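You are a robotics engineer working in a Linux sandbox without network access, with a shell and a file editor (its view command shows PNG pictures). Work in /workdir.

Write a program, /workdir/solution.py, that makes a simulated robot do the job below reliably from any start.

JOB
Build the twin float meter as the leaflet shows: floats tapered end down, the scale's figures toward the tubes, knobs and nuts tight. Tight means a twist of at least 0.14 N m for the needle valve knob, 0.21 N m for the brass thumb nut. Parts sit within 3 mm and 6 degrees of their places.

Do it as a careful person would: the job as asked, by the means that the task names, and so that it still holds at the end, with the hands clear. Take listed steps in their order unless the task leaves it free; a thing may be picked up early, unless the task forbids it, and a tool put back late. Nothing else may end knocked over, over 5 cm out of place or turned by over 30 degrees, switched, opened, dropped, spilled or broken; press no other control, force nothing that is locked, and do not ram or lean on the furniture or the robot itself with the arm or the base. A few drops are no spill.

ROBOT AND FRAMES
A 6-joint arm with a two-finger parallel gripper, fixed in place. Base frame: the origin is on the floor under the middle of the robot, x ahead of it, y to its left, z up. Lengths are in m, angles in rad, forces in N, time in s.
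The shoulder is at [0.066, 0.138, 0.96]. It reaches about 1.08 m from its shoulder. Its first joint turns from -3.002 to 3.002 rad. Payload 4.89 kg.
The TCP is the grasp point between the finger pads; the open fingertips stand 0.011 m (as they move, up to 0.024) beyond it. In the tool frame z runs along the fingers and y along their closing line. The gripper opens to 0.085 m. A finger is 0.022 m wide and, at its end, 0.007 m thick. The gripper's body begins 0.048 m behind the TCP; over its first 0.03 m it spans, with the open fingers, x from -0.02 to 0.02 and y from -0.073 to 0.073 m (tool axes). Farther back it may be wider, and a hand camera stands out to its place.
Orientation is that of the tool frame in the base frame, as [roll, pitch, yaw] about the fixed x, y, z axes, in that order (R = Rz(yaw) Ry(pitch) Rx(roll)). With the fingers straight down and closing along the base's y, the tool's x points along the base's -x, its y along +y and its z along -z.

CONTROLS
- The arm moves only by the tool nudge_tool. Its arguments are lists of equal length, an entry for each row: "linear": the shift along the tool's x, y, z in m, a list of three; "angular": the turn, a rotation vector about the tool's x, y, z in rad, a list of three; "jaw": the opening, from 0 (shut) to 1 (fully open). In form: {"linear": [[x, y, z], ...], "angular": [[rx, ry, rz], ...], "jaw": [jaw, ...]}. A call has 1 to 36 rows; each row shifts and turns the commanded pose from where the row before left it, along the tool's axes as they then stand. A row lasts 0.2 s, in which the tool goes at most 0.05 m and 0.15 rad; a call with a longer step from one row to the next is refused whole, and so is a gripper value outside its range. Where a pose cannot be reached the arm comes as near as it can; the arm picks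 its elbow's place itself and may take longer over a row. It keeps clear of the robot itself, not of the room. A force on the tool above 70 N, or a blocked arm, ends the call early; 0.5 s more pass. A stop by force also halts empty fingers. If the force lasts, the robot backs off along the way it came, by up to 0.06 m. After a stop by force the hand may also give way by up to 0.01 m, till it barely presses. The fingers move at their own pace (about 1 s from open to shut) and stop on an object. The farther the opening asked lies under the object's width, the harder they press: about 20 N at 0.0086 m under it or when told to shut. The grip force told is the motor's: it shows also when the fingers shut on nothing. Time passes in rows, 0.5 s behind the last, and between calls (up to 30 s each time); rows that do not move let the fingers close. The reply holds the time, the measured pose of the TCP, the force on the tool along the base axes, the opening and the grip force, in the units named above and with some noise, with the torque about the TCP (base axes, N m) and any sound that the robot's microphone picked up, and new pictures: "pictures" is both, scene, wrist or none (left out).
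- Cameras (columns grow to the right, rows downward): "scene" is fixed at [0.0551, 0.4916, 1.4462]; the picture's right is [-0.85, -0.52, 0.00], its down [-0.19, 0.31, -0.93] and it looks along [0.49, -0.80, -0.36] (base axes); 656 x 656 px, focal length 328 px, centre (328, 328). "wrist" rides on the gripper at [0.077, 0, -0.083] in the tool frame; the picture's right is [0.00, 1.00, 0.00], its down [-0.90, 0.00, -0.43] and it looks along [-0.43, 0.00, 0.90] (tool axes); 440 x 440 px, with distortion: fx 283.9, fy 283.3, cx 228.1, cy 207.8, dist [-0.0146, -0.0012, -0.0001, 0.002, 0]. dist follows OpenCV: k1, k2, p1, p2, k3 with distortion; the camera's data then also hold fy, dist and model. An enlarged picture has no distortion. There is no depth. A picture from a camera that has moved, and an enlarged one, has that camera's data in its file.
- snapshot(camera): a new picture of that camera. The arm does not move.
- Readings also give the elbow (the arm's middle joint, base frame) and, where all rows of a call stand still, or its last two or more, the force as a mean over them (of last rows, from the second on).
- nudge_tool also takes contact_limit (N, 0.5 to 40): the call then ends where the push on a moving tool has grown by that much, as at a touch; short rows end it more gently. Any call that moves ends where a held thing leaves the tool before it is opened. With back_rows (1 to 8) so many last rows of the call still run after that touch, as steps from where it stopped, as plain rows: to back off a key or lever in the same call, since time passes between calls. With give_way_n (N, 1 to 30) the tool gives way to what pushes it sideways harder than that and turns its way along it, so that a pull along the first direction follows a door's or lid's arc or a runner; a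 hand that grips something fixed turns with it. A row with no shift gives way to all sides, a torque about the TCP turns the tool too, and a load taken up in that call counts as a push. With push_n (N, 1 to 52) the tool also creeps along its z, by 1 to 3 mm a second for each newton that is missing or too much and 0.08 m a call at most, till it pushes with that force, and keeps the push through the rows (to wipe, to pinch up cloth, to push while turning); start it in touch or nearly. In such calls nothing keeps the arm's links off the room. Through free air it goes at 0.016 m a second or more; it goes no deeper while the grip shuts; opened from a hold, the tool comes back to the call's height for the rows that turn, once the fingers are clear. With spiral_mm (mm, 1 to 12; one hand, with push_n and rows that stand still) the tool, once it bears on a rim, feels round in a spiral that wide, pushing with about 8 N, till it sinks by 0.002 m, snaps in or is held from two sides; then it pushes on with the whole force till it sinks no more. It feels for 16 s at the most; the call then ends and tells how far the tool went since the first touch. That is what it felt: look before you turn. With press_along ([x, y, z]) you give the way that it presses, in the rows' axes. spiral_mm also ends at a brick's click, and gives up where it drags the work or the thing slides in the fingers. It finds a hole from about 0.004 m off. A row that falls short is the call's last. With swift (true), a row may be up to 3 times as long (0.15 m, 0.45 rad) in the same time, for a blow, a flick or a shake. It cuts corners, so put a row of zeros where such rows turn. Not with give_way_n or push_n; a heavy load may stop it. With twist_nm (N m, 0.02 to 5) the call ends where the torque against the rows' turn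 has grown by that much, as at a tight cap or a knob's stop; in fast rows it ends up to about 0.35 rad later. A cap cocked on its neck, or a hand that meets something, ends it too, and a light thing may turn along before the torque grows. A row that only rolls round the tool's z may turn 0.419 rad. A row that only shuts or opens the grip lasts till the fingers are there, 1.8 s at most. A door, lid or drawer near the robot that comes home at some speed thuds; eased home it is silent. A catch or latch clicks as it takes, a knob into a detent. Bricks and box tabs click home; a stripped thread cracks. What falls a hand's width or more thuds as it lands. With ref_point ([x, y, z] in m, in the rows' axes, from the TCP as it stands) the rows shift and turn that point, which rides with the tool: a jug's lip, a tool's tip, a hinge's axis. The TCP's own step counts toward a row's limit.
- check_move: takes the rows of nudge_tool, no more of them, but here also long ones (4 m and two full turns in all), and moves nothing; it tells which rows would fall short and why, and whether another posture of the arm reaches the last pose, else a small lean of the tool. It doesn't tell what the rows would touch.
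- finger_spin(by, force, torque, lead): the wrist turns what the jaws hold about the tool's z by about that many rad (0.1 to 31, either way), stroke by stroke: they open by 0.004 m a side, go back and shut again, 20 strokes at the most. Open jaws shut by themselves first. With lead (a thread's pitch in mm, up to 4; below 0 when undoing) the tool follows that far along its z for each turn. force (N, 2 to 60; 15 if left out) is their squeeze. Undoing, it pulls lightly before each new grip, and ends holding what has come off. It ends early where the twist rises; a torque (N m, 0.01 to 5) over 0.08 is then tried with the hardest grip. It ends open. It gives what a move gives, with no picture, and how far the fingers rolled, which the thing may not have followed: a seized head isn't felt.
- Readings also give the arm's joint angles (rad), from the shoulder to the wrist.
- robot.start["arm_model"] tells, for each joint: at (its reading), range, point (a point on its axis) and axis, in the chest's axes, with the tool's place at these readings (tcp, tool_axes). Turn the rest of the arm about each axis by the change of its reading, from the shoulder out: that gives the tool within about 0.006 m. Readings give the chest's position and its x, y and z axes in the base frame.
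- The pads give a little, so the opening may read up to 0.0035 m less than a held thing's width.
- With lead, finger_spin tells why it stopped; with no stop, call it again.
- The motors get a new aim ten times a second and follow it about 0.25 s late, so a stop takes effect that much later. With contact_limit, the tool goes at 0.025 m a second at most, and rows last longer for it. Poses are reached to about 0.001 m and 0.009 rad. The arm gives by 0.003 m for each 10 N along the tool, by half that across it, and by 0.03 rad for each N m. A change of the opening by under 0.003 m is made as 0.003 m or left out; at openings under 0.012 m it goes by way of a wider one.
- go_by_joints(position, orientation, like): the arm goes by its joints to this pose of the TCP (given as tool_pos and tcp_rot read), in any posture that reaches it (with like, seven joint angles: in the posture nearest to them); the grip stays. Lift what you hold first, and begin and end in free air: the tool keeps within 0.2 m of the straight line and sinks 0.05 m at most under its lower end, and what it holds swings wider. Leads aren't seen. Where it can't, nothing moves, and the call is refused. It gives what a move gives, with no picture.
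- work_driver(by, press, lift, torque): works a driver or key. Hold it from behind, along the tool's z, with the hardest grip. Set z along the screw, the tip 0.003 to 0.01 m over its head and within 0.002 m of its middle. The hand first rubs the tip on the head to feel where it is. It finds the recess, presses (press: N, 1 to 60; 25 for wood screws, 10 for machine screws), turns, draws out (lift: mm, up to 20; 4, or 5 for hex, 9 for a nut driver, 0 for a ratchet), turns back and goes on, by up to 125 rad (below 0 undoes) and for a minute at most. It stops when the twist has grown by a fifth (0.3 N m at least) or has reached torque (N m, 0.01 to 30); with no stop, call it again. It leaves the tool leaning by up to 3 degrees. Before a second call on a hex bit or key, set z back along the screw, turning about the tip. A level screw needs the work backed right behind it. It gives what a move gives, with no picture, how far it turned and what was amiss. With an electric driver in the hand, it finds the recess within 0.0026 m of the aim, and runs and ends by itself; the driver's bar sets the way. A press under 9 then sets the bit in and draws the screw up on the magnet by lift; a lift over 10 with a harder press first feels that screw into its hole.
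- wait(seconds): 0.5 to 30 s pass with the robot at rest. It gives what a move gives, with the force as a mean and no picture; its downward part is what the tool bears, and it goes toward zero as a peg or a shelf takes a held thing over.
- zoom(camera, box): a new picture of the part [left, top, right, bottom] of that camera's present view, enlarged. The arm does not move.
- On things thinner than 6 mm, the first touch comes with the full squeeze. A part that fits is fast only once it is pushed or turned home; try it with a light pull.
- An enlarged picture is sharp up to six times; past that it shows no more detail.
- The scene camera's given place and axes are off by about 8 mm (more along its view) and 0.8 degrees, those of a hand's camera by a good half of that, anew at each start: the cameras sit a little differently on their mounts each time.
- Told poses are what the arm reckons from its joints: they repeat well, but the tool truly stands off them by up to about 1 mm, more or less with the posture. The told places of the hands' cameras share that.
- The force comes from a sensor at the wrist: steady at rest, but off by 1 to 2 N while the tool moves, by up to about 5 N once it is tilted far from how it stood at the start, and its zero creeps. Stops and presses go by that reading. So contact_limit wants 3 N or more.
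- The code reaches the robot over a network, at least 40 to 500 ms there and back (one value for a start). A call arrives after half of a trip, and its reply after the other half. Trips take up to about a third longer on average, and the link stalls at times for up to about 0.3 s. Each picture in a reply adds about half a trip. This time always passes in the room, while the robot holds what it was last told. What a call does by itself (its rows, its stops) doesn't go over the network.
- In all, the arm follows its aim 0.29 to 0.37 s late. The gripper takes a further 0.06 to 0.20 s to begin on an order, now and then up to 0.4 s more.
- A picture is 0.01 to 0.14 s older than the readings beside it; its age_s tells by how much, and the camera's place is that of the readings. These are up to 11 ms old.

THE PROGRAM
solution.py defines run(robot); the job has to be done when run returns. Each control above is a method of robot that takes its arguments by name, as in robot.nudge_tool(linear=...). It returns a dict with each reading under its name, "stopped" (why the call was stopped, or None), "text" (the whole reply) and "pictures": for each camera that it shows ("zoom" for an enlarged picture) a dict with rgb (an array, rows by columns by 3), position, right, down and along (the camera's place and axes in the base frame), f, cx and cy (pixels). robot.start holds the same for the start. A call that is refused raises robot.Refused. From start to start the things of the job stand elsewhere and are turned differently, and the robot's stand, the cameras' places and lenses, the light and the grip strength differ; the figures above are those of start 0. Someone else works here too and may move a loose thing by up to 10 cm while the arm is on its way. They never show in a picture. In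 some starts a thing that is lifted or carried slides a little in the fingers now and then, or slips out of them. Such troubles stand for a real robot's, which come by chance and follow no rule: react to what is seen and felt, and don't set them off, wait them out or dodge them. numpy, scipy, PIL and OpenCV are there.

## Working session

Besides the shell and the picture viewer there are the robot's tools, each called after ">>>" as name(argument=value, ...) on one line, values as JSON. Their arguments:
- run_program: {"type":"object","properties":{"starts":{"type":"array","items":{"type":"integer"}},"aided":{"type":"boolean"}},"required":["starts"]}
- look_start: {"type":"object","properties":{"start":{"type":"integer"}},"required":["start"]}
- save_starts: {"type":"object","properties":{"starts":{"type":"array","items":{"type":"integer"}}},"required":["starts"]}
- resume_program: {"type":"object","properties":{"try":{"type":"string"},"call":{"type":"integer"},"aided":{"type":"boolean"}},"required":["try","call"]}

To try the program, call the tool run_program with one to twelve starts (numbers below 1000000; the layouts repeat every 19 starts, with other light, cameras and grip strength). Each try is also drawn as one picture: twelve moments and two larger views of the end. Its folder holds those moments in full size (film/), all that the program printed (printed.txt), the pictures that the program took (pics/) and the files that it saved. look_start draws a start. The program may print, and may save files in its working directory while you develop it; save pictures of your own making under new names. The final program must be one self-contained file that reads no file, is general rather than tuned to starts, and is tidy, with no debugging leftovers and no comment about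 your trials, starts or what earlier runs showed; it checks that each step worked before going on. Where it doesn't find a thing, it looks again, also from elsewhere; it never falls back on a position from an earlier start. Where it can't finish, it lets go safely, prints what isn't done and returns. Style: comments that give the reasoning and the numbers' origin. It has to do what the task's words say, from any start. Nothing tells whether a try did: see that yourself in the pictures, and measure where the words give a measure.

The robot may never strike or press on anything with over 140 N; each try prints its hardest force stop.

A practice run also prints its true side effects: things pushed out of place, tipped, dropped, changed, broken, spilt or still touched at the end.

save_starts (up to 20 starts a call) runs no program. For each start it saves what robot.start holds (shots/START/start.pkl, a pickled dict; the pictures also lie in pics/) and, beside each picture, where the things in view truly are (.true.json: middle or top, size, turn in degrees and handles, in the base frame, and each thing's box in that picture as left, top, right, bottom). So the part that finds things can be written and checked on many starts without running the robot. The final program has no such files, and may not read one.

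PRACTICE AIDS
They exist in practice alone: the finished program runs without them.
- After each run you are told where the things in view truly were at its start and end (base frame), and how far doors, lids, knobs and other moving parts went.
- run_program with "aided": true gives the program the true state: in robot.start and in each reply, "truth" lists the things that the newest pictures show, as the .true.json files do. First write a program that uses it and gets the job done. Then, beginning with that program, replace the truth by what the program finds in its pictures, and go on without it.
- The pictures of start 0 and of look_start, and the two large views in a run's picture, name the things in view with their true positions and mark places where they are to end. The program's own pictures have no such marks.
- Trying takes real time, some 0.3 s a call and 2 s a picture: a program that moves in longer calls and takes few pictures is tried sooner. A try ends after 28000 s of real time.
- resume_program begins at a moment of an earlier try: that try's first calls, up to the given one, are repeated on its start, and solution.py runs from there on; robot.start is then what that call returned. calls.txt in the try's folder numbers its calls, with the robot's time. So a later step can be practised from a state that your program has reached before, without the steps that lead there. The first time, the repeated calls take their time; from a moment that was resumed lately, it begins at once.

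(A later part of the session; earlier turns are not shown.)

```bash
cd /workdir; cat dev/p40_arm.py dev/p50_world.py dev/p60_grips.py
```

```text
# ------------------------------------------------------------------- the arm

FULL_GAP = 85 * MM


def fingertip(gap):
    """How far the fingertips stand beyond the TCP: the fingers swing on links of 57.5 mm."""
    return float(np.sqrt(57.5 ** 2 - (gap / MM / 2 - 5.5) ** 2) - 33) * MM


def shell(outline, half_width, spacing):
    """Points all over a slab whose (y, z) outline is given; it reaches half_width(z) to each side."""
    outline = np.array(outline, np.float32)
    rim = np.concatenate([np.linspace(a, b, int(np.linalg.norm(b - a) / spacing) + 1, endpoint=False)
                          for a, b in zip(outline, np.roll(outline, -1, 0))])
    low, high = outline.min(0), outline.max(0)
    face = [(y, z) for y in np.arange(low[0], high[0], spacing) for z in np.arange(low[1], high[1], spacing)
            if cv2.pointPolygonTest(outline, (float(y), float(z)), True) > spacing / 2]
    points = [(s * half_width(z), y, z) for y, z in face for s in (-1, 1)]
    for y, z in rim:
        points += [(x, y, z) for x in np.linspace(-half_width(z), half_width(z), int(2 * half_width(z) / spacing) + 2)]
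    return np.array(points)


@functools.lru_cache(None)
def gripper_balls(gap_mm):
    """The hand's surface as small balls (x, y, z, radius) in the tool frame, at an opening.

    The sizes come from the task's figures and from pictures of the hand. Where the balls lie
    far apart, or the sizes are less sure, their radius makes up for it.
    """
    face, tip = gap_mm / 2, fingertip(gap_mm * MM) / MM
    knuckle = np.interp(gap_mm, (0, 40, 85), (63, 69, 72)), np.interp(gap_mm, (0, 40, 85), (-66, -77, -90))
    finger = [
        (shell([(face, tip), (face + 7, tip), (face + 7, tip - 38), (face, tip - 38)], lambda z: 11, 2.5), 0.0),
        (shell([(face + 7, tip - 7), (face + 13, tip - 7), (face + 28, tip - 40), (face + 7, tip - 40)],
               lambda z: 7.5, 3.5), 0.5),
        (shell([(face, tip - 40), (face + 28, tip - 40), (face + 35, tip - 53), knuckle, (45, -104), (0, -104), (0, -48)],
               lambda z: np.interp(z, (-70, -40, -30), (19.5, 18, 13.5)), 6), 1.5)]
    pieces = [(points * [1, s, 1], radius) for points, radius in finger for s in (-1, 1)]
    pieces.append((np.concatenate([circle(0, 0, z, 35, 28).points / MM for z in range(-180, -90, 10)]), 4.0))
    for near, far, low, high, half in ((66, 96, -119, -88, 20), (35, 66, -119, -92, 14), (-55, -32, -123, -87, 16)):
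        block = shell([(near, low), (far, low), (far, high), (near, high)], lambda z, half=half: half, 6)
        pieces.append((block[:, [1, 0, 2]], 2.0))
    return np.concatenate([np.c_[points, np.full(len(points), radius)] for points, radius in pieces]) * MM


class Linkage:
    """The arm's joints: after the first, three parallel axes, then an offset wrist."""
    STRETCH = 0.25  # the least bend of the elbow that is used: a straight arm can't follow a line
    RESERVE = 0.08  # of each joint's range

    def __init__(self, start):
        model = start["arm_model"]
        point, axis = np.array(model["point"]), np.array(model["axis"])
        self.root = start["chest position"] + point[0]
        self.upper, self.fore = (np.linalg.norm(np.cross(point[b] - point[a], axis[1])) for a, b in ((1, 3), (3, 4)))
        self.side = (point[5] - point[0]) @ axis[1]
        self.offset = abs((point[6] - point[5]) @ axis[5])
        self.hand = (model["tcp"] - point[5]) @ axis[6]
        self.low, self.high = np.delete(model["range"], 2, 0).T + [[self.RESERVE], [-self.RESERVE]]
        self.low[2] = self.STRETCH

    def wrist(self, position, z):
        """The wrist's middle, the first joint's angle, the parallel axes and the wrist's offset."""
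        middle = position - self.hand * z
        out = middle - self.root
        azimuth = np.arctan2(out[1], out[0]) - np.arcsin(min(self.side / np.hypot(*out[:2]), 1))
        across = heading(azimuth + np.pi / 2)
        return middle, azimuth, across, unit(np.cross(z, across))

    def roll(self, pose):
        ahead = self.wrist(pose.p, pose.axis)[3]
        return float(np.arctan2(ahead @ pose.R[:, 1], -ahead @ pose.R[:, 0]))

    def rolled(self, position, z, roll):
        x = turn(z * roll) @ -self.wrist(position, z)[3]
        return Pose(position, np.c_[x, np.cross(z, x), z])

    def solve(self, pose):
        """The joint angles for a pose and balls round the forearm and wrist, or None out of reach."""
        middle, azimuth, across, ahead = self.wrist(pose.p, pose.axis)
        corner, forward = middle - self.offset * ahead, heading(azimuth)
        far, high = (corner - self.root) @ forward, corner[2] - self.root[2]
        bend = (far ** 2 + high ** 2 - self.upper ** 2 - self.fore ** 2) / (2 * self.upper * self.fore)
        elbow = np.arccos(np.clip(bend, -1, 1))
        shoulder = np.arctan2(far, high) - np.arctan2(self.fore * np.sin(elbow), self.upper + self.fore * np.cos(elbow))
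        angles = np.array([azimuth, shoulder, elbow, shoulder + elbow + np.arctan2(ahead[2], ahead @ forward),
                           angle(pose.axis, across), self.roll(pose)])
        if (angles < self.low).any() or (angles > self.high).any():
            return None
        joint = self.root + self.upper * (np.sin(shoulder) * forward + np.cos(shoulder) * EZ)
        chain = [joint, corner - self.side * across, corner, middle - 0.02 * pose.axis, middle + 0.06 * pose.axis]
        centres = np.concatenate([np.linspace(a, b, 6) for a, b in zip(chain, chain[1:])])
        return angles, np.c_[centres, np.full(len(centres), 0.052)]

    def way(self, a, b, stride, swerve):
        """Poses after a up to b, on a straight line; the last joint keeps within its range."""
        tilt, rolls = swing(a.axis, b.axis), (self.roll(a), self.roll(b))
        count = int(max(np.linalg.norm(b.p - a.p) / stride,
                        (np.linalg.norm(tilt) + abs(rolls[1] - rolls[0])) / swerve)) + 1
        return [self.rolled(a.p + t * (b.p - a.p), turn(t * tilt) @ a.axis, rolls[0] + t * (rolls[1] - rolls[0]))
                for t in np.arange(1, count + 1) / count]


class Arm:
    """Moves the tool from its measured pose, and keeps the latest readings."""
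    ROWS = 36

    def __init__(self, robot):
        self.robot, self.linkage = robot, Linkage(robot.start)
        self.note(robot.start)
        self.jaw = float(np.clip(self.gap / FULL_GAP, 0, 1))

    def note(self, reply):
        self.reply = reply
        self.pose = Pose(reply["tool_pos"], Rotation.from_euler("xyz", reply["tcp_rot"]).as_matrix())
        self.force, self.torque = np.array(reply["wrist_force"]), np.array(reply["ft_torque"])
        self.gap, self.stopped = reply["finger_gap"], reply["stopped"]
        return reply

    def follow(self, poses, rest=2, **options):
        """Runs through the poses, a row each, then stands for some rows. False if it was stopped."""
        rows = []
        for a, b in zip([self.pose] + poses, poses):
            shift, spin = b.p - a.p, turn_vector(a.R.T @ b.R)
            # A row takes 0.05 m and 0.15 rad at most.
            count = int(max(np.linalg.norm(shift) / 0.049, np.linalg.norm(spin) / 0.149)) + 1
            rows += [((shift / count @ a.R @ turn(spin * k / count)).tolist(), (spin / count).tolist())
                     for k in range(count)]
        rows += [([0, 0, 0], [0, 0, 0])] * rest
        for first in range(0, len(rows), self.ROWS):
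            linear, angular = zip(*rows[first:first + self.ROWS])
            self.note(self.robot.nudge_tool(linear=list(linear), angular=list(angular),
                                            jaw=[self.jaw] * len(linear), **options))
            if self.stopped:
                return False
        return True

    def line(self, goal, stride=0.02, **options):
        """A straight, short move, at a stride (m) a row."""
        start, spin = self.pose, turn_vector(goal.R @ self.pose.R.T)
        count = int(max(np.linalg.norm(goal.p - start.p) / stride, np.linalg.norm(spin) / 0.1)) + 1
        return self.follow([Pose(start.p + t * (goal.p - start.p), turn(t * spin) @ start.R)
                            for t in np.arange(1, count + 1) / count], **options)

    def shift(self, by, stride=0.02, **options):
        return self.line(self.pose.shifted(by), stride, **options)

    def settle(self, goal):
        """Goes exactly to a pose close by, from above.

        The arm ignores steps under about 1 mm, but ends a step of 3 mm within 0.2 mm.
        """
        for _ in range(3):
            if np.linalg.norm(goal.p - self.pose.p) < 0.25 * MM and np.abs(goal.R - self.pose.R).max() < 0.003:
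                return
            self.follow([goal.shifted(3 * MM * EZ)] * 2 + [goal])

    def set_gap(self, gap):
        self.jaw = float(np.clip(gap / FULL_GAP, 0, 1))
        self.follow([], rest=2)


# ------------------------------------------------------- what stands where

class Trouble(Exception):
    """A step didn't work; the message says what was seen or felt."""


class Thing:
    def __init__(self, name, shape, pose=None, coats=()):
        self.name, self.shape, self.pose, self.coats = name, shape, pose, coats

    @property
    def middle(self):
        return self.pose(self.shape.middle)

    def balls(self):
        """Balls that cover the thing, in its own frame."""
        size = self.shape.high - self.shape.low
        counts = np.ceil(size / (8 * MM)).astype(int)
        cells = (np.indices(counts).reshape(3, -1).T + 0.5) / counts
        return np.c_[self.shape.low + cells * size, np.full(len(cells), 4 * MM)]


class Part(Thing):
    def __init__(self, kind, pose=None):
        super().__init__(kind.name, kind.shape, pose, [Coat(None, kind.hull)])
        self.kind, self.mounted = kind, False


def placed(balls, pose):
    return np.c_[pose(balls[:, :3]), balls[:, 3]]


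class Obstacles:
    """The solids of some things, as they stand now, and the bench's top."""
    FAR = 25 * MM

    def __init__(self, things, bench_height):
        self.bench_height = bench_height
        self.solids = [(solid, thing.pose) for thing in things for solid in thing.shape.solids]
        corners = np.array([pose(box_corners(solid)) for solid, pose in self.solids]).reshape(-1, 8, 3)
        self.low, self.high = corners.min(1) - self.FAR, corners.max(1) + self.FAR

    def gaps(self, balls):
        """The least gap of a set of balls (or of each of several sets) to each solid nearby."""
        x, y, z, radius = np.moveaxis(balls, -1, 0)
        gaps = [(z - radius).min(-1) - self.bench_height]
        low, high = np.array([[c.min(), c.max()] for c in (x, y, z)]).T
        for k in np.flatnonzero(((self.low < high) & (self.high > low)).all(1)):
            (x0, y0, _), (x1, y1, z1) = self.low[k], self.high[k]
            near = (z < z1) & (x > x0) & (x < x1) & (y > y0) & (y < y1)
            if near.any():
                solid, pose = self.solids[k]
                gap = np.full(near.shape, self.FAR)
                gap[near] = solid.distance(pose.local(balls[near][:, :3])) - radius[near]
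                gaps.append(gap.min(-1))
        return np.array(gaps)

    def clearance(self, balls):
        return self.gaps(balls).min(0)

    def crowding(self, balls):
        """A cost for passing near things: about 1 for each at 1 mm, and no way at all under that."""
        gaps = self.gaps(balls)
        return np.where(gaps.min(0) < 0.8 * MM, np.inf, np.exp((MM - np.maximum(gaps, 0)) / (3 * MM)).sum(0))


class World:
    """All that is known of the bench, and the arm that moves over it."""

    def __init__(self, robot):
        self.robot, self.arm = robot, Arm(robot)
        self.bench_height = BENCH_HEIGHT
        self.things = []
        self.held, self.in_hand = None, None

    def standing(self, *but):
        return [t for t in self.things if t.pose is not None and t is not self.held and t not in but]

    def obstacles(self, *but):
        return Obstacles(self.standing(*but), self.bench_height)

    def floor(self, point):
        """The height of the broad, level surface at or under a point."""
        tops = [thing.pose.p[2] + solid.high[2] for thing in self.things if not isinstance(thing, Part)
                for solid in thing.shape.solids if isinstance(solid, Box) and min((solid.high - solid.low)[:2]) > 0.1
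                and solid.distance(np.r_[thing.pose.local(point)[:2], solid.high[2]]) <= 0]
        return max([self.bench_height] + [top for top in tops if top < point[2] + 3 * MM])

    def moving_balls(self):
        balls = gripper_balls(round(self.arm.gap / MM))
        return balls if self.held is None else np.r_[balls, placed(self.held.balls(), self.in_hand)]

    def clearance(self, pose, balls, obstacles):
        """Of the hand and the arm at a pose of the tool; below zero also where it is out of reach."""
        posture = self.arm.linkage.solve(pose)
        return -1.0 if posture is None else obstacles.clearance(np.r_[placed(balls, pose), posture[1]])

    def raised(self, pose, height):
        """The pose taken up to a height, and drawn toward the robot as far as the reach asks."""
        pose = pose.shifted(max(height - pose.p[2], 0) * EZ)
        inward = unit((self.arm.linkage.root - pose.p) * [1, 1, 0])
        for _ in range(20):
            if self.arm.linkage.solve(pose) is not None:
                break
            pose = self.arm.linkage.rolled(pose.p + 0.015 * inward, pose.axis, self.arm.linkage.roll(pose))
        return pose

    def route(self, goal):
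        """Corner poses of the lowest clear way to the goal: up, across and down again.

        Nothing on the bench overhangs, so straight up and down are clear wherever their ends are.
        """
        start, way = self.arm.pose, self.arm.linkage.way
        balls, obstacles = self.moving_balls(), self.obstacles()
        for height in np.arange(min(start.p[2], goal.p[2]), max(start.p[2], goal.p[2]) + 0.3, 0.025):
            up, over = self.raised(start, height), self.raised(goal, height)
            legs = [(up, over, 15 * MM)]
            legs += [(a, b, 0.0) for a, b in ((start, up), (goal, over)) if np.linalg.norm((b.p - a.p)[:2]) > MM]
            if all(self.clearance(pose, balls, obstacles) > room
                   for a, b, room in legs for pose in [b] + way(a, b, 0.02, 0.12) + ([a] if room else [])):
                return [start, up, over, goal]
        raise Trouble("no clear way for the arm")

    def travel(self, goal):
        corners, poses = self.route(goal), []
        for a, b in zip(corners, corners[1:]):
            if np.linalg.norm(b.p - a.p) > 0.1 * MM or not np.allclose(a.R, b.R, atol=1e-3):
                # The arm follows late and cuts corners, so it stands a row at each.
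                poses += self.arm.linkage.way(a, b, 0.04, 0.14) + [b]
        if not self.arm.follow(poses):
            raise Trouble(f"the arm was stopped on its way: {self.arm.stopped}")


# --------------------------------------------------------------------- grips

class Grip:
    """How the fingers sit on a part, but for their azimuth round its axis.

    They close square to the axis and lean about that closing line (above zero the camera is on
    top). The axis crosses the fingertips' edge at a height, some way aside of the edge's middle.
    """

    def __init__(self, kind, lean, height, aside):
        self.kind, self.lean, self.height, self.aside = kind, lean, height, aside
        R = np.diag([1, -1, -1]) @ turn(lean * EY)
        self.tool = Pose(height * EZ - R @ [aside, 0, fingertip(kind.width)], R)
        along = np.arange(0.25 * MM, 36 * MM, 0.5 * MM)
        on_pad = np.abs(aside + along * np.sin(lean)) < 10 * MM
        self.bearing = 0.5 * MM * (on_pad & (height + along > kind.band[0]) & (height + along < kind.band[1])).sum()
        ample = min(0.75 * np.ptp(kind.band), max(0.2 * kind.band[1], 10 * MM))
        self.cost = 2 * lean ** 2 + 3 * max(1 - self.bearing / ample, 0) ** 2 + 0.4 * (aside / (8 * MM)) ** 2
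        self.turns = np.array([turn(azimuth * EZ) for azimuth in kind.azimuths])

    def spread(self, balls, part_pose):
        """Where balls that ride with the tool are, for each azimuth."""
        centres = self.tool(balls[:, :3]) @ (part_pose.R @ self.turns).transpose(0, 2, 1) + part_pose.p
        return np.dstack([centres, np.tile(balls[:, 3], (len(self.turns), 1))])

    def slants(self, part_pose):
        """How far the tool leans off the vertical, for each azimuth."""
        return np.arccos(np.clip(-(self.turns @ self.tool.axis) @ part_pose.R[2], -1, 1))


@functools.lru_cache(None)
def grips_of(kind):
    """All grips that bear on 5 mm of the part or more, the best first."""
    heights = np.arange(max(kind.band[0] - 1.5 * MM, kind.band[1] - 24 * MM), kind.band[1] - 4 * MM, 1.5 * MM)
    grips = [Grip(kind, lean, height, aside * MM) for lean in np.radians(np.arange(-40, 61, 10))
             for height in heights for aside in (0, -4, 4, -7, 7)]
    return sorted((g for g in grips if g.bearing >= 5 * MM), key=lambda g: g.cost)


@functools.lru_cache(None)
def swept_balls(open_mm, shut_mm):
    """The open hand, and its pads where they end up: they reach farther as they close."""
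    shut = gripper_balls(shut_mm)
    return np.r_[gripper_balls(open_mm), shut[shut[:, 3] == 0][::3]]


class Stance:
    """The tool at a part, with the opening that the fingers have while they are off it."""

    def __init__(self, cost=np.inf, pose=None, gap=None):
        self.cost, self.pose, self.gap = cost, pose, gap


STANDOFF = 40 * MM


def best_stance(world, grip, part_pose, obstacles, allowed, limit=np.inf):
    """The cheapest way to have a grip on a part at a pose, if one costs less than the limit."""
    best, linkage = Stance(limit), world.arm.linkage
    width = round(grip.kind.width / MM)
    for room, price in ((11, 0.0), (6, 0.5)):
        gap = min(width + room, 85)
        balls = swept_balls(gap, width)
        fixed = np.where(allowed, price + grip.slants(part_pose) ** 2, np.inf)
        if fixed.min() >= best.cost:
            break
        # A few of the balls give a bound that rules out most azimuths quickly.
        bounds = fixed + obstacles.crowding(grip.spread(balls[::11], part_pose))
        for k in np.argsort(bounds):
            if bounds[k] >= best.cost:
                break
            pose = part_pose @ Pose(R=grip.turns[k]) @ grip.tool
            posture = linkage.solve(pose)
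            if posture is None or linkage.solve(pose.shifted(STANDOFF * EZ)) is None:
                continue
            # With the last joint near its middle, the camera is on the robot's side.
            strain = 0.06 * posture[0][5] ** 2
            if bounds[k] + strain < best.cost:
                cost = fixed[k] + strain + obstacles.crowding(np.r_[placed(balls, pose), posture[1]])
                if cost < best.cost:
                    best = Stance(cost, pose, gap * MM)
    return best if best.pose is not None else Stance()


def plan_move(world, part, start, goal):
    """The cheapest grip that takes a part from one pose to another: (cost, grip, stance, stance) or None."""
    kind, obstacles, grips = part.kind, world.obstacles(part), grips_of(part.kind)
    tips = np.array([(x, s * (kind.width / 2 + y), fingertip(kind.width), 0)
                     for x in (-11 * MM, 0, 11 * MM) for y in (0, 10 * MM) for s in (-1, 1)])
    # The fingertips alone tell what each grip costs at the least, so few have to be tried in full.
    taking, leaving = ((np.array([g.slants(pose) for g in grips]) ** 2
                        + obstacles.crowding(np.array([g.spread(tips, pose) for g in grips]))).min(1)
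                       for pose in (start, goal))
    bounds = taking + leaving + [g.cost for g in grips]
    # Only the scale has to keep its face: then the hand's azimuth is the same at both ends.
    choices = np.eye(2, dtype=bool) if kind is SCALE else [True]
    best, limit = None, np.inf
    for k in np.argsort(bounds):
        grip = grips[k]
        if bounds[k] >= limit:
            break
        for allowed in choices:
            leave = best_stance(world, grip, goal, obstacles, allowed, limit - grip.cost - taking[k])
            if leave.pose is not None:
                take = best_stance(world, grip, start, obstacles, allowed, limit - grip.cost - leave.cost)
                if take.pose is not None:
                    best = (grip.cost + take.cost + leave.cost, grip, take, leave)
                    limit = 0.9 * best[0] - 0.05
    return best
```

```bash
cd /workdir; cat dev/p65_recognise.py dev/p70_eyes.py; cat dev/build.py dev/lib.py dev/data.py
```

```text
# --------------------------------------------------------- recognising parts

@functools.lru_cache(None)
def attitudes(kind):
    """The ways in which a part may stand, lean or lie, as rotations."""
    if kind.turned:
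        tilts = ((0, 1), (22, 8), (56, 12), (90, 20), (124, 12), (158, 8), (180, 1))
    else:
        tilts = ((0, 24), (90, 24), (-90, 24), (180, 24))
    return [turn(2 * np.pi * k / count * EZ) @ turn(np.radians(tilt) * EX) for tilt, count in tilts
            for k in range(count) if 0 <= tilt <= 90 or not kind.mirrored]


def is_level(R):
    return abs(R[2, 2]) > np.cos(0.02)


def in_sight(place, eye, things):
    return not any(blocked(np.array([place + 6 * MM * EZ]), eye, solid, thing.pose)[0]
                   for thing in things for solid in thing.shape.opaque if solid.high[2] > 25 * MM)


class Evidence:
    """What some views show of the paints, but for what the things that are known account for."""

    def __init__(self, views, known):
        self.views, self.known, self.maps = views, known, {}

    def votes(self, view, paint):
        """For each pixel, from 1 (the paint) to -1 (another); 0 where it tells nothing."""
        if (view, paint) not in self.maps:
            open_to_view = np.ones(view.rgb.shape[:2], np.uint8)
            for thing in self.known:
                for coat in thing.coats:
                    points = thing.pose(coat.points)
                    if coat.paint in (None, paint) and view.camera.local(points)[:, 2].max() > 0.02:
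                        cv2.fillConvexPoly(open_to_view, view.outline(points), 0, shift=4)
            self.maps[view, paint] = (2 * view.likeness(paint) - 1) * cv2.erode(open_to_view, np.ones((5, 5)))
        return self.maps[view, paint]

    def spots(self, paint, plan, height, allowed, count=6):
        """The places where the views agree best on a patch of the paint, at about a height."""
        votes = np.array([plan.draw(view, self.votes(view, paint), height) for view in self.views])
        share = np.maximum(votes, 0).sum(0) / np.maximum(np.abs(votes).sum(0), 1.5) * allowed
        share = cv2.GaussianBlur(share, (0, 0), 3 * MM / plan.cell)
        places = []
        while len(places) < count and share.max() > 0.1:
            # A broad patch gives one place: its middle.
            _, patches = cv2.connectedComponents((share > 0.6 * share.max()).astype(np.uint8))
            patch = patches == patches.flat[share.argmax()]
            places.append(np.r_[plan.places[patch].mean(0), height])
            share[cv2.dilate(patch.astype(np.uint8), np.ones((round(16 * MM / plan.cell) | 1,) * 2)) > 0] = 0
        return places

    def near(self, place, count=4):
        """The views that show a place, one from each standpoint, those that show it best first."""
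        def room(view):
            return min(view.side / 2 - np.abs(view.project(place) - view.side / 2).max(), 0.04 * view.scale(place))
        views = sorted((v for v in self.views if v.shows(place, 6) and in_sight(place, v.camera.p, self.known)),
                       key=room, reverse=True)
        return [v for k, v in enumerate(views)
                if all(np.linalg.norm(v.told.p - w.told.p) > 0.01 for w in views[:k])][:count]


class Shadows:
    """Slides a part's outlines, as the views would cast them on the floor, over the paints there."""
    CELLS = 64

    def __init__(self, evidence, views, kind, place, floor):
        self.kind, self.views, self.place, self.floor = kind, views, place, floor
        self.plan = Plan(place, kind.shape.size * 1.1, kind.shape.size * 2.2 / self.CELLS)
        self.paints = list(dict.fromkeys(coat.paint for coat in kind.coats))
        self.spectra = np.fft.rfft2([[self.plan.draw(view, evidence.votes(view, paint), floor)
                                      for paint in self.paints] for view in views])

    def slide(self, R):
        """The votes that the part gathers in an attitude where it gathers most, and its pose there."""
        pose = Pose(self.place - R @ self.kind.shape.middle, R)
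        pose = pose.shifted((self.floor - pose(self.kind.hull)[:, 2].min()) * EZ)
        labels = np.zeros((len(self.views), self.CELLS, self.CELLS), np.uint8)
        for view, drawn in zip(self.views, labels):
            eye = view.camera.p
            for coat in self.kind.coats:
                if coat.shows(pose.local(eye)):
                    rays = pose(coat.points) - eye
                    cast = eye[:2] + rays[:, :2] * (self.floor - eye[2]) / np.minimum(rays[:, 2:], -0.02)
                    cells = np.rint(16 * (cast - self.plan.corner) / self.plan.cell).astype(np.int32)
                    cv2.fillConvexPoly(drawn, cv2.convexHull(cells), 1 + self.paints.index(coat.paint), shift=4)
        outlines = labels[:, None] == 1 + np.arange(len(self.paints))[:, None, None]
        votes = np.fft.irfft2((self.spectra * np.fft.rfft2(outlines).conj()).sum((0, 1)))
        reach = self.CELLS // 4
        votes = np.roll(votes, (reach, reach), (0, 1))[:2 * reach + 1, :2 * reach + 1]
        row, column = np.unravel_index(votes.argmax(), votes.shape)
        return votes.max(), pose.shifted(np.array([column - reach, row - reach, 0]) * self.plan.cell)

    def polish(self, votes, pose):
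        """Tries small turns of the part; one that stands level stays so."""
        for step in (0.16, 0.08, 0.04, 0.02):
            axes = [EZ] + [unit(np.cross(pose.axis, EZ)), pose.axis][:0 if is_level(pose.R) else 2 - self.kind.turned]
            for axis in axes:
                tries = [self.slide(turn(s * step * axis) @ pose.R) for s in (-1, 1)]
                votes, pose = max([(votes, pose)] + tries, key=lambda t: t[0])
        return pose


def rest(world, kind, pose):
    """The pose moved onto the floor that its lowest point is near to."""
    points = pose(kind.hull)
    lowest = points[points[:, 2] < points[:, 2].min() + 0.5 * MM].mean(0)
    return pose.shifted((world.floor(lowest + 3 * MM * EZ) - points[:, 2].min()) * EZ)


class Finding:
    """A part fitted to some views from a first pose, and how well they bear it out.

    `cover` is the share of its outline that has the right paint, `spill` the share of the rim
    round it that has its paint too, and `support` the share of its edges that are seen.
    """

    def __init__(self, evidence, views, kind, pose, stiffness, search):
        others = [(thing.shape, thing.pose) for thing in evidence.known
                  if np.linalg.norm(thing.middle - pose.p) < thing.shape.size / 2 + 0.12]
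        wide = max(kind.shape.size / 30 / MM, 2.5)
        fit = Fit(views, kind.shape, pose, (wide, 0.8 * wide, 0.6 * wide, 1.5, 1.5, 1, 1), stiffness, others, search)
        self.kind, self.pose, self.support, self.points = kind, fit.pose, fit.support, fit.points
        inside, outside = [[0]], [[-1]]
        for view, slack in zip(views, fit.slack):
            pose, labels = fit.pose.shifted(slack), np.zeros(view.rgb.shape[:2], np.uint8)
            for k, coat in enumerate(kind.coats):
                if coat.shows(pose.local(view.camera.p)):
                    cv2.fillConvexPoly(labels, view.outline(pose(coat.points)), k + 1, shift=4)
            scale = view.scale(pose(kind.shape.middle))
            rim = cv2.dilate(labels, np.ones((round(6 * MM * scale) | 1,) * 2)) > 0
            free, stride = np.isinf(view.hand_depth), max(round((scale * 0.7 * MM) ** 2), 1)
            inside += [evidence.votes(view, coat.paint)[(labels == k + 1) & free][::stride] for k, coat in enumerate(kind.coats)]
            outside.append(evidence.votes(view, kind.paint)[rim & (labels == 0) & free][::stride])
        self.cover, self.spill = (np.maximum(v, 0).sum() / max(np.abs(v).sum(), 0.5 * len(v))
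                                  for v in map(np.concatenate, (inside, outside)))
        discord = 0.1 * np.mean((fit.slack ** 2).sum(1)) / (2 * MM) ** 2
        self.quality = self.cover - self.spill + self.support - discord

    @property
    def middle(self):
        return self.pose(self.kind.shape.middle)


def resting(world, evidence, views, kind, pose, search):
    """The finding for a loose part: it stays on its floor, and level if it was."""
    tilting = 1e5 if is_level(pose.R) else 0
    finding = Finding(evidence, views, kind, pose, (0, 0, 1e3, tilting, tilting, 0), search)
    settled = rest(world, kind, finding.pose)
    if abs(settled.p[2] - finding.pose.p[2]) > 0.5 * MM:
        finding = Finding(evidence, views, kind, settled, (0, 0, 1e3, tilting, tilting, 0), 4)
    return finding


WELL_SEEN = 0.65  # a right pose shows 0.7 to 0.9 of an opaque part's edges, a wrong one about 0.3


def likeliest(findings):
    """Edges that are found count for a pose and those that are missing against it, however many it has."""
    most = max(f.points for f in findings)
    return max(findings, key=lambda f: f.quality - f.support + (f.support - 0.3) * f.points / most + 0.04 * is_level(f.pose.R))


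def shaken(world, evidence, views, finding):
    """Fits again from attitudes close by while many edges are missing: the fit may have caught on wrong ones."""
    kind = finding.kind
    for step in np.array([9, 14]) * MM / kind.shape.size:
        if finding.support > WELL_SEEN:
            break
        axes = [heading(k * np.pi / 3) for k in range(6)] + [s * EZ for s in (-1, -0.5, 0.5, 1) if not kind.turned]
        poses = [rest(world, kind, finding.pose.turned(step * axis, finding.middle)) for axis in axes]
        finding = likeliest([finding] + [resting(world, evidence, views, kind, pose, 4) for pose in poses])
    upright = EZ * np.sign(finding.pose.axis[2])
    if not is_level(finding.pose.R) and angle(finding.pose.axis, upright) < 0.2:
        pose = rest(world, kind, finding.pose.turned(swing(finding.pose.axis, upright), finding.middle))
        finding = likeliest([finding, resting(world, evidence, views, kind, pose, 4)])
    return finding


def recognise(world, evidence, kind, place, thorough=True):
    """The best finding for a part of a kind that may be near a place, or None without a view of it."""
    for ways in (attitudes(kind)[::3], attitudes(kind))[:1 + thorough]:
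        views = evidence.near(place)
        if not views:
            return None
        shadows = Shadows(evidence, views, kind, place, world.floor(place))
        tries = sorted((shadows.slide(R) for R in ways), key=lambda t: -t[0])
        place = tries[0][1](kind.shape.middle)
    # Either end up is always tried, and the best few of the other attitudes that differ from each other.
    level, tilted = [], []
    for votes, pose in tries:
        picks, most = (level, 1 + thorough) if is_level(pose.R) else (tilted, 1 + 2 * thorough)
        if len(picks) < most and all(angle(pose.axis, other.axis) > 0.6 for other in picks):
            picks.append(shadows.polish(votes, pose))
    search = 2 + kind.shape.size / 15 / MM
    findings = [likeliest([resting(world, evidence, views, kind, pose, search) for pose in poses])
                for poses in (level, tilted) if poses]
    if thorough and likeliest(findings).support < WELL_SEEN:
        findings = [shaken(world, evidence, views, finding) for finding in findings]
    return likeliest(findings)


# ------------------------------------------------------------------- looking

class Eyes:
    """Takes the wrist camera to where it sees a thing, and fits the thing to what it shows."""

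    def __init__(self, world):
        self.world, self.arm, self.mount = world, world.arm, Mount()
        self.lens = View(world.robot.start["pictures"]["wrist"], self.mount)
        self.seat = self.arm.pose.inverse() @ self.lens.told

    def camera_at(self, pose):
        return pose @ self.seat @ self.mount.error

    def zoom(self, target, span):
        """An enlarged picture, about a span (m) wide at the target, from where the arm stands."""
        q = self.camera_at(self.arm.pose).local(target)
        side = self.lens.side
        # Beyond six times an enlargement shows no more.
        half = int(np.clip(self.lens.f * span / 2 / q[2], side / 12, side / 2 - 1))
        column, row = np.clip(self.lens.centre + self.lens.f * q[:2] / q[2], half, side - half).astype(int).tolist()
        reply = self.world.robot.zoom(camera="wrist", box=[column - half, row - half, column + half, row + half])
        view = View(reply["pictures"]["zoom"], self.mount)
        view.note_hand(placed(gripper_balls(round(self.arm.gap / MM)), self.arm.pose))
        return view

    def gaze(self, target, azimuth, slant, distance):
        """The tool's pose at which the camera looks at the target from an azimuth, a slant off the vertical."""
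        back = np.sin(slant) * heading(azimuth) + np.cos(slant) * EZ
        right = -heading(azimuth + np.pi / 2)
        return Pose(target + distance * back, np.c_[right, np.cross(-back, right), -back]) @ self.seat.inverse()

    def look(self, target, span, azimuth, slant, distance):
        """Looks from the given side, or from the nearest one that the arm can get to."""
        balls, obstacles = self.world.moving_balls(), self.world.obstacles()
        changes = sorted(itertools.product(np.arange(-2.4, 2.5, 0.3), (0, -0.2, 0.2), (0, 0.04, 0.08, -0.06, 0.14, -0.12)),
                         key=lambda c: abs(c[0]) + 2 * abs(c[1]) + 6 * abs(c[2]))
        for aside, flatter, farther in changes:
            pose = self.gaze(target, azimuth + aside, slant + flatter, distance + farther)
            if self.world.clearance(pose, balls, obstacles) > 20 * MM:
                self.world.travel(pose)
                return self.zoom(target, span)
        raise Trouble("no place to look from")


def find_bench(picture):
    """The middle of the blue bench top in the scene camera's picture, and the azimuth of its front."""
    view, plan = View(picture, Mount()), Plan((0, 0), 1.3, 5 * MM)
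    red, green, blue = np.moveaxis(plan.draw(view, view.rgb, BENCH_HEIGHT) + 1, -1, 0)
    count, labels, stats, _ = cv2.connectedComponentsWithStats(
        ((blue > 1.3 * red) & (green > 1.15 * red) & (blue > 40)).astype(np.uint8))
    if count < 2:
        raise Trouble("the bench isn't in the scene picture")
    top = plan.places[labels == 1 + stats[1:, cv2.CC_STAT_AREA].argmax()]
    middle, (wide, deep), degrees = cv2.minAreaRect(top.astype(np.float32))
    front = np.radians(degrees + 90 * (wide > deep))
    return np.r_[middle, BENCH_HEIGHT], front + np.pi * (heading(front)[:2] @ middle > 0)


# From above, the base is a light block with two dark slots on a dark plate.
BASE_PATTERN = [(-80, 80, -68, 58, -1), (-66, 66, -60, 44, 1)] + [
    (-40, 40, y - 2.5, y + 2.5, -3) for y in (FRONT_SLOT, BACK_SLOT)]


def spot_base(view, near, half, yaws):
    """The bare base as one picture shows it, and the share of its contour that was seen."""
    plan = Plan(near, half, half / 100)
    least = view.rgb.min(2)
    light = np.clip(least / np.percentile(least, 90), 0, 1)
    _, x, y, yaw = plan.find(plan.draw(view, light, BENCH_HEIGHT + BLOCK_TOP * MM, 0.3), BASE_PATTERN, yaws)
    pose, _ = fit([view], BASE, level_pose((x, y, BENCH_HEIGHT), yaw), (5, 4, 4, 3, 3, 2), (0, 0, 0.2, 100, 100, 0))
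    return fit([view], BASE, pose, (2, 2, 1.5, 1.5, 1, 1, 1))


def calibrate(mount, sightings):
    """Finds how the camera sits on its mount: the error that makes all (view, base) pairs agree."""
    seen = []
    for view, pose in sightings:
        points = seen_contour(view, BASE, pose).points
        seen.append((view, pose.local(points), view.project(points)))
    first = sightings[0][1]

    def misses(x):
        mount.error = Pose(x[:3], turn(x[3:6]))
        base = level_pose((x[6], x[7], BENCH_HEIGHT), x[8])
        return np.concatenate([(view.project(base(points)) - pixels).ravel() for view, points, pixels in seen])

    best = least_squares(misses, np.r_[np.zeros(6), first.p[:2], first.yaw], x_scale=0.01).x
    return level_pose((best[6], best[7], BENCH_HEIGHT), best[8]), float(np.sqrt(np.mean(misses(best) ** 2)))
import sys,glob
parts=sorted(glob.glob('/workdir/dev/p[0-9][0-9]_*.py'))
extra=[a for a in sys.argv[1:]]
src=''.join(open(p).read() for p in parts)+''.join('\n\n'+open(e).read() for e in extra)
open('/workdir/solution.py','w').write(src)
compile(src,'solution.py','exec');print(len(src.splitlines()),'lines')
import glob,pickle,sys,time
for _p in sorted(glob.glob('/workdir/dev/p[0-9][0-9]_*.py')): exec(compile(open(_p).read(),_p,'exec'))
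exec(open('/workdir/dev/data.py').read())
import pickle
def load(s):
    log,T=pickle.load(open(f'/workdir/data/c{s}.pkl','rb'));m=Mount()
    c=pickle.load(open('/workdir/data/calib.pkl','rb'))[s];m.error=Pose(c[0],c[1])
    V=[(tag,View(r['pictures']['zoom'],m)) for tag,a,r in log if 'zoom' in r['pictures']]
    for t in T:
        P=np.array(t['centre']);t['views']=[v for tag,v in V if tag=='part:'+t['name'] and np.abs(v.project(P)-220).max()<110]
    return V,T,Pose(c[2],c[3]),m
def draw(v,items,k=1,crop=None):
    im=cv2.resize(v.rgb,None,fx=k,fy=k,interpolation=cv2.INTER_CUBIC)
    for pts in items:
        for u in v.project(pts): cv2.circle(im,tuple(np.rint((u+0.5)*k-0.5).astype(int).tolist()),1 if k>1 else 0,(255,0,255),-1)
    if crop is not None:
        u=(v.project(crop[0])*k).astype(int);h=crop[1];im=cv2.copyMakeBorder(im,h,h,h,h,0)[u[1]:u[1]+2*h,u[0]:u[0]+2*h]
    return im
def sheet(ims,n,name='pics/a.png'):
    ims=list(ims);ims+=[ims[0]*0]*(-len(ims)%n)
    cv2.imwrite(name,np.vstack([np.hstack(ims[i:i+n]) for i in range(0,len(ims),n)])[...,::-1])
```

```bash
cd /workdir; cat dev/x_common.py dev/x1.py; cat dev/t15.py dev/t16.py
```

```text
import pickle, time
KINDS={k.name:k for k in (KNOB,WIDE_BUSH,NARROW_BUSH,WIDE_TUBE,NARROW_TUBE,WIDE_FLOAT,NARROW_FLOAT,WIDE_STOP,NARROW_STOP,SCALE,GUARD,HEAD,NUT)}
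SEATS=[(KNOB,-34,-45,40.5),(KNOB,34,-45,40.5),(WIDE_BUSH,-22,8,32),(NARROW_BUSH,22,8,32),(WIDE_TUBE,-22,8,40),(NARROW_TUBE,22,8,40),(WIDE_FLOAT,-22,8,132),(NARROW_FLOAT,22,8,132),
 (WIDE_STOP,-22,8,132),(NARROW_STOP,22,8,132),(SCALE,0,34,32),(GUARD,0,-18,32),(HEAD,0,8,152),(NUT,-54,8,168),(NUT,54,8,168)]
LEAFLET=Shape([Box((-330,260),(110+k*20,350),(0,30*k+30)) for k in range(9)]+[Box((-900,900),(330,400),(0,1500))],[])
def things_from_truth(T,base):
    out=[]
    for t in T:
        pose=level_pose([*t['centre'][:2],t['foot_top_z'][0]],np.radians(t['yaw']))
        if t['name'] in KINDS: out.append(Part(KINDS[t['name']],pose));out[-1].tilt=t['tilt']
        elif 'tray' in t['name']: out.append(Thing(t['name'],TUBE_TRAY if 'tube' in t['name'] else FRAME_TRAY,pose))
    return out+[Thing('leaflet',LEAFLET,base)]
LOG=[]
def say(*a):
    with open('log.txt','a') as f: print(*a,file=f)
class Spy:
    def __init__(s,robot):
        s.r=robot;s.start=robot.start;s.Refused=robot.Refused;s.T={};s.upd(robot.start);s.n=0
    def upd(s,r):
        for t in r.get('truth',[]) or []:
            for k in list(s.T):
                if k[0]==t['name'] and (np.linalg.norm(np.subtract(k[1],t['centre']))<0.02 or not any(w in k[0] for w in('knob','nut'))): del s.T[k]
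            s.T[(t['name'],tuple(t['centre']))]=t
        s.last=r.get('truth') or []
    def __getattr__(s,n):
        def call(**k):
            r=getattr(s.r,n)(**k);s.n+=1
            if 'truth' in r: s.upd(r)
            return r
        return call
def setup(robot):
    spy=Spy(robot);w=World(spy);e=Eyes(w)
    c,front=find_bench(robot.start['pictures']['scene'])
    w.things=[Thing('all',Shape([Box((-700,700),(-150,400),(0,200)),Box((-700,700),(50,400),(0,280))],[]),level_pose(c,front+np.pi/2))]
    v=e.look(c+0.05*heading(front),2,front,0.25,0.62)
    P,sup=spot_base(v,c,0.35,front+np.pi/2+np.arange(-.5,.51,.05));front=P.yaw-np.pi/2
    for sx in(-1,1): e.look(P([sx*0.28,-0.03,0]),2,front,0.2,0.5)
    base=Thing('base',BASE,P);w.things=things_from_truth(spy.T.values(),P)+[base];S=[]
    for az,sl in((0,0.14),(1.3,0.54),(0,0.69),(-1.3,0.54)):
        v=e.look(P([0,-0.008,0.04]),0.19,front+az,sl,0.34);p,sup=spot_base(v,P.p,0.13,P.yaw+np.arange(-.12,.121,.02));S.append((v,p))
    base.pose,rms=calibrate(e.mount,S);say('calib',rms,len(w.things))
    w.things=things_from_truth(spy.T.values(),base.pose)+[base]
    return spy,w,e,base
def mm(v): return np.round(np.asarray(v)/MM,2).tolist()
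def save(v,items,name):
    im=cv2.resize(v.rgb,None,fx=2,fy=2,interpolation=cv2.INTER_CUBIC)
    for sh,pose in items:
        for u in v.project(seen_contour(v,sh,pose).points): cv2.circle(im,tuple(np.rint(u*2+0.5).astype(int).tolist()),1,(255,0,255),-1)
    cv2.imwrite(name+'.jpg',im[...,::-1])
def truth_of(spy,part,base):
    c=[t for t in spy.last if t['name']==part.name]
    if not c: return None
    t=min(c,key=lambda t:np.linalg.norm(t['centre']-part.middle))
    return mm(base.pose.local(t['centre'])),'foot',mm(np.array(t['foot_top_z'])-0.74),'yaw',t['yaw'],'tilt',t['tilt'],{k:v for k,v in t.items() if k not in('name','centre','size','yaw','tilt','foot_top_z')}
def pick(w,e,part,goal,tag):
    arm=w.arm;k=part.kind
    for attempt in range(3):
        cost,grip,take,leave=plan_move(w,part,part.pose,goal)
        top=part.pose.p[2]+k.shape.high[2]
        hover=take.pose.shifted((k.shape.high[2]-grip.height+0.025)*EZ)
        arm.jaw=take.gap/FULL_GAP;w.travel(hover)
        v=e.zoom(part.middle,k.shape.size+0.02);old=part.pose
        part.pose,sup=fit([v],k.shape,old,(4,3,2,2,1.5,1,1,.8),(0,0,1e3,1e4,1e4,1 if k.turned else 0),[(t.shape,t.pose) for t in w.standing(part) if t.name!='leaflet'])
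        say(tag,'pre',mm(part.pose.p-old.p),round(sup,2),'lean',round(np.degrees(grip.lean)),'h',mm(grip.height),'dx',mm(grip.aside))
        t=[t for t in w.robot.last if t['name']==k.name];t=min(t,key=lambda t:np.linalg.norm(t['centre']-part.middle)) if t else None
        if t is None or np.linalg.norm((t['centre']-part.middle)[:2])>0.004:
            say('MOVED?',t);e.look(part.middle,1,0.75*np.pi,0.2,0.4)
            t=min([t for t in w.robot.last if t['name']==k.name],key=lambda t:np.linalg.norm(t['centre']-part.middle));say(t)
            part.pose=level_pose([*t['centre'][:2],t['foot_top_z'][0]],np.radians(t['yaw']));continue
        break
    rel=old.inverse()@take.pose;at=part.pose@rel if not k.turned else take.pose.shifted(part.pose.p-old.p)
    arm.settle(at.shifted((hover.p[2]-at.p[2])*EZ));arm.line(at,0.01,contact_limit=6);say('down',arm.stopped,mm(arm.pose.p-at.p),arm.force)
    arm.settle(at);arm.set_gap(0);say('shut',mm(arm.gap),arm.reply['grip_force'],arm.force,arm.reply['text'].count('sound'))
    w.held,w.in_hand=part,arm.pose.inverse()@part.pose
    arm.shift(0.04*EZ,0.01);say('lift',arm.stopped,mm(arm.gap),arm.force)
    inhand(w,e,tag+'_lift')
    return grip,goal.inverse()@leave.pose,leave
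def inhand(w,e,tag):
    arm,part=w.arm,w.held;old=arm.pose@w.in_hand;k=part.kind
    v=e.zoom(old(k.shape.middle),k.shape.size+0.006)
    part.pose,sup=fit([v],k.shape,old,(2,2,1.5,1,1,.8,.6),(.2,.2,.2,.2,.2,1 if k.turned else .2))
    new=arm.pose.inverse()@part.pose
    say(tag,'inhand',mm(new.p-w.in_hand.p),np.degrees(turn_vector(new.R@w.in_hand.R.T)).round(2),round(sup,2),'y',mm(new.p[1]),'gap',mm(arm.gap))
    save(v,[(k.shape,part.pose)],tag);pickle.dump((v.rgb,v.f,v.centre,v.camera.p,v.camera.R,arm.pose.p,arm.pose.R,arm.gap,part.pose.p,part.pose.R,k.name),open(tag+'.pkl','wb'))
    return new
BASES=[[0.597, -0.478], [0.596, -0.335], [0.527, -0.336], [0.527, -0.336], [0.738, -0.407], [0.597, -0.264], [0.669, -0.477], [0.562, -0.441], [0.285, -0.66], [0.669, -0.406], [0.597, -0.406], [0.597, -0.477], [0.739, -0.407], [0.632, -0.443], [0.668, -0.336], [0.633, -0.443], [0.563, -0.372], [0.632, -0.301], [0.562, -0.441]]
def layout(base): return int(np.argmin(np.linalg.norm(np.array(BASES)-base.pose.p[:2],axis=1)))
def run(robot):
  spy,w,e,base=setup(robot);arm=w.arm;L=layout(base)
  steps={16:[0],18:[2,3,4,5,6,7,8,9,10,11,12,13],13:[1,2,3,4,5,6,7,8,9,10,11,12,14]}[L]
  for n in steps:
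    kind,x,y,z=SEATS[n];tag=f'{n:02d}';say('=====',kind.name)
    part=[t for t in w.things if getattr(t,'kind',0) is kind and t.tilt<3][0]
    if kind is KNOB: z=46.5
    goal=base.pose@Pose(np.array([x,y,z])*MM)
    grip,rel,leave=pick(w,e,part,goal,tag)
    up={HEAD:0.032,NUT:0.016,KNOB:0.003}.get(kind,0.010)
    w.travel(leave.pose.shifted((up+0.012)*EZ));ih=inhand(w,e,tag+'_hover')
    def lookbase():
        v=e.zoom(base.pose([0,-0.01,0.04]),0.2);bp,sup=fit([v],BASE,base.pose,(2,1.5,1,1,.8),(0,0,1e3,1e4,1e4,0),[(t.shape,t.pose) for t in w.things if t is part or getattr(t,'mounted',0)]);say('   base',mm(bp.p-base.pose.p),round(np.degrees(bp.yaw-base.pose.yaw),2),round(sup,2));save(v,[(BASE,bp)],tag+'_base');return bp
    goal=lookbase()@Pose(np.array([x,y,z])*MM)
    if kind.turned:
        P=leave.pose@ih;at=leave.pose.shifted(goal.p-P.p)
    else:
        g2=min((goal,goal@level_pose((0,0,0),np.pi)),key=lambda g:np.abs(g.R-(leave.pose@ih).R).max());at=g2@ih.inverse()
    def st(tag): say(tag,(arm.stopped or '')[:60],mm(arm.pose.p-at.p),'F',arm.force.round(1),'T',arm.torque.round(3),'roll',round(arm.linkage.roll(arm.pose),3),'gap',mm(arm.gap),arm.reply['grip_force'],'t',arm.reply['clock'],[l for l in arm.reply['text'].split('\n') if 'sound' in l or 'click' in l or 'thud' in l])
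    arm.settle(at.shifted((up+0.003)*EZ));st('above')
    fl='float'==kind.name[-5:]
    arm.line(at.shifted((0 if fl else -0.005)*EZ),0.003,contact_limit=5);st('touch')
    v=e.zoom(arm.pose(ih.p),0.06);save(v,[],tag+'_touch');say('  ',truth_of(spy,part,base))
    if kind in(KNOB,NUT):
        R0=arm.pose.R;p0=np.r_[at.p[:2],arm.pose.p[2]];h=0.3 if kind is KNOB else 1.2;k=2 if kind is KNOB else 6
        arm.line(Pose(p0,R0@turn(h*EZ)));st('first');part.pose=arm.pose@ih
        if L==16: arm.set_gap(leave.gap);arm.shift(-0.004*EZ)
        g=(kind.width+0.007)/FULL_GAP
        for i in range(32 if kind is KNOB else 30):
            J=[g,g]+[g]*k+[g,0]+[0]*k+[0,0];A=[0,0]+[-2*h/k]*k+[0,0]+[2*h/k]*k+[0,0];N=3 if kind is KNOB else 1
            arm.note(spy.nudge_tool(linear=[[0,0,0]]*len(J)*N,angular=[[0,0,a] for a in A]*N,jaw=J*N,twist_nm=0.25));st('stroke');stop=arm.stopped
            if stop: say(arm.reply['text'])
            v=e.zoom(part.middle,0.06);tr=truth_of(spy,part,base);say('  ',tr)
            if stop or abs(arm.torque[2])>0.1: break
            if tr and i%2==1:
                dz=tr[2][0]*MM+0.74-part.pose.p[2]
                if abs(dz)>0.0009: arm.set_gap(leave.gap);arm.shift(dz*EZ);part.pose=part.pose.shifted(dz*EZ)
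        save(v,[],tag+'_tight')
    elif not fl:
        for q in range(3):
            arm.shift(-0.002*EZ,0.001,rest=3);st('push')
            if arm.force[2]>12: break
        v=e.zoom(arm.pose(ih.p),0.06);say('  ',truth_of(spy,part,base))
        arm.shift(arm.force[2]*0.0003*EZ);st('ease')
    part.pose=arm.pose@ih
    arm.set_gap(leave.gap);st('open');w.held=None;part.mounted=True
    arm.shift(0.04*EZ);st('away');v=e.zoom(part.middle,0.12);save(v,[],tag+'_end');tr=truth_of(spy,part,base);say('  END',tr)
    if tr: part.pose=Pose(np.r_[goal.p[:2],0.74+tr[2][0]*MM],goal.R)
    if n==2 and tr:
        d=tr[2][0]-32
        for j in (3,4,5,6,7,8,9,12,13,14): SEATS[j]=SEATS[j][:3]+(SEATS[j][3]+d,)
  for az in(0,1,-1):
    v=e.look(base.pose([0,0,0.1]),0.25,base.pose.yaw-np.pi/2+az,0.8,0.38);save(v,[],f'final{az}')
  for t in spy.last: say(t['name'],mm(base.pose.local(t['centre'])),t['foot_top_z'],t['tilt'])
exec(open('dev/lib.py').read())
KINDS={k.name:k for k in (KNOB,WIDE_BUSH,NARROW_BUSH,WIDE_TUBE,NARROW_TUBE,WIDE_FLOAT,NARROW_FLOAT,WIDE_STOP,NARROW_STOP,SCALE,GUARD,HEAD,NUT)}
def mkworld(s):
    V,T,P,m=load(s)
    log,_=pickle.load(open(f'/workdir/data/c{s}.pkl','rb'))
    for tag,a,r in log:
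        if 'zoom' in r['pictures']:
            v=[v for t,v in V if v.rgb.shape==r['pictures']['zoom']['rgb'].shape and np.array_equal(v.rgb[:3],r['pictures']['zoom']['rgb'][:3])][0]
            v.note_hand(placed(gripper_balls(85),Pose(a['tool_pos'],Rotation.from_euler('xyz',a['tcp_rot']).as_matrix())))
    vs=[v for t,v in V if t in('obl','top')]
    f=np.concatenate([v.rgb[::4,::4].reshape(-1,3) for v in vs]).astype(float)+1
    b=(f[:,2]>1.3*f[:,0])&(f[:,1]>1.15*f[:,0])&(f[:,2]>40)
    m.gain=BENCH_BLUE*255/np.median(f[b],0)
    w=World.__new__(World);w.bench_height=0.74;w.held=None
    v=View(log[0][2]['pictures']['wrist'],m);f=v.rgb.astype(np.float32)+1
    pl=Plan(P([0,0.15,0]),0.4,4*MM)
    light=np.clip((f.min(2)/np.percentile(f.min(2),95)-0.5)*3,0,1)
    r=pl.find(pl.draw(v,light,0.74,0.3),[(-235,235,-20,25,-1),(-210,210,0,25,1)],P.yaw+np.arange(-.3,.31,.03))
    w.things=[Thing('base',BASE,P,BASE_COATS),Thing('leaflet',LEAFLET,level_pose((r[1],r[2],0.74),r[3]),LEAFLET_COATS)]
    for t in T:
        if 'tray' in t['name']: w.things.append(Thing(t['name'],TUBE_TRAY if 'tube' in t['name'] else FRAME_TRAY,level_pose([*t['centre'][:2],0.74],np.radians(t['yaw']))))
        if t['name'] in('scale plate','splash guard'): w.things.append(Part(KINDS[t['name']],level_pose([*t['centre'][:2],t['foot_top_z'][0]],np.radians(t['yaw']))))
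    return w,V,T,P,vs
if __name__=='__main__':
  for s in map(int,sys.argv[1:]):
    w,V,T,P,vs=mkworld(s);t0=time.time()
    plan=Plan(P([0,0.05,0]),0.6,3*MM);loc=P.local(np.dstack([plan.places,plan.places[...,0]*0+.74]))
    allowed=(np.abs(loc[...,0])<0.53)&(loc[...,1]>-0.25)&(loc[...,1]<0.37)
    ev=Evidence(vs,w.standing())
    for kind in KINDS.values():
        if kind in(SCALE,GUARD): continue
        spots=ev.spots(kind.paint,plan,0.79 if kind.paint is GLASS else 0.75,allowed)
        F=[f for f in (recognise(w,ev,kind,p) for p in spots) if f]
        line=f'{s} {kind.name:18s} n={len(spots)}'
        used=set()
        for t in T:
            if t['name']==kind.name:
                f=min(F,key=lambda f:np.linalg.norm(f.middle-t['centre'])) if F else None
                if f is None: line+=' NONE';continue
                e=np.linalg.norm(f.middle-t['centre'])/MM;tl=np.degrees(angle(f.pose.axis,EZ))
                if e<10: used|={id(g) for g in F if np.linalg.norm(g.middle-f.middle)<0.01}
                line+=f" | e{e:.1f} tilt {tl:.0f}/{t['tilt']} c{f.cover:.2f} s{f.spill:.2f} e{f.support:.2f} q{f.quality:.2f}"+(' BAD' if e>3 or abs(tl-t['tilt'])>9 else '')
        print(line,'| false',[round(f.quality,2) for f in F if id(f) not in used])
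    print('time',round(time.time()-t0,1))
import sys;__name__='x';exec(open('dev/t15.py').read())
# close views only
for s in map(int,sys.argv[1:]):
    w,V,T,P,vs=mkworld(s)
    for t in T:
        if t['name'] not in KINDS: continue
        kind=KINDS[t['name']]
        if kind in(SCALE,GUARD): continue
        oth=[Part(KINDS[u['name']],level_pose([*u['centre'][:2],u['foot_top_z'][0]])) for u in T if u is not t and 'sight' in u['name'] and 'sight' in t['name']];ev=Evidence(t['views'],w.standing()+oth);p=np.r_[np.array(t['centre'][:2])+np.random.normal(0,.003,2),0.75]
        if 'tube' in kind.name and 'bush' not in kind.name: p[2]=0.79
        t0=time.time();f=recognise(w,ev,kind,p);t0=time.time()-t0
        if f is None: print(s,kind.name,'NONE BAD');continue
        e=np.linalg.norm(f.middle-t['centre'])/MM;tl=np.degrees(angle(f.pose.axis,EZ))
        o=kind.name.replace('wide','X').replace('narrow','wide').replace('X','narrow');g=recognise(w,ev,KINDS[o],p) if o!=kind.name else None
        print(f"{s} {kind.name:18s} n{len(t['views'])} t{t0:.1f} e{e:.1f} tilt {tl:.0f}/{t['tilt']} c{f.cover:.2f} s{f.spill:.2f} e{f.support:.2f} q{f.quality:.2f}"+(' BAD' if e>3 or abs(tl-t['tilt'])>9 else ''),g and f'other {g.quality:.2f}')
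```

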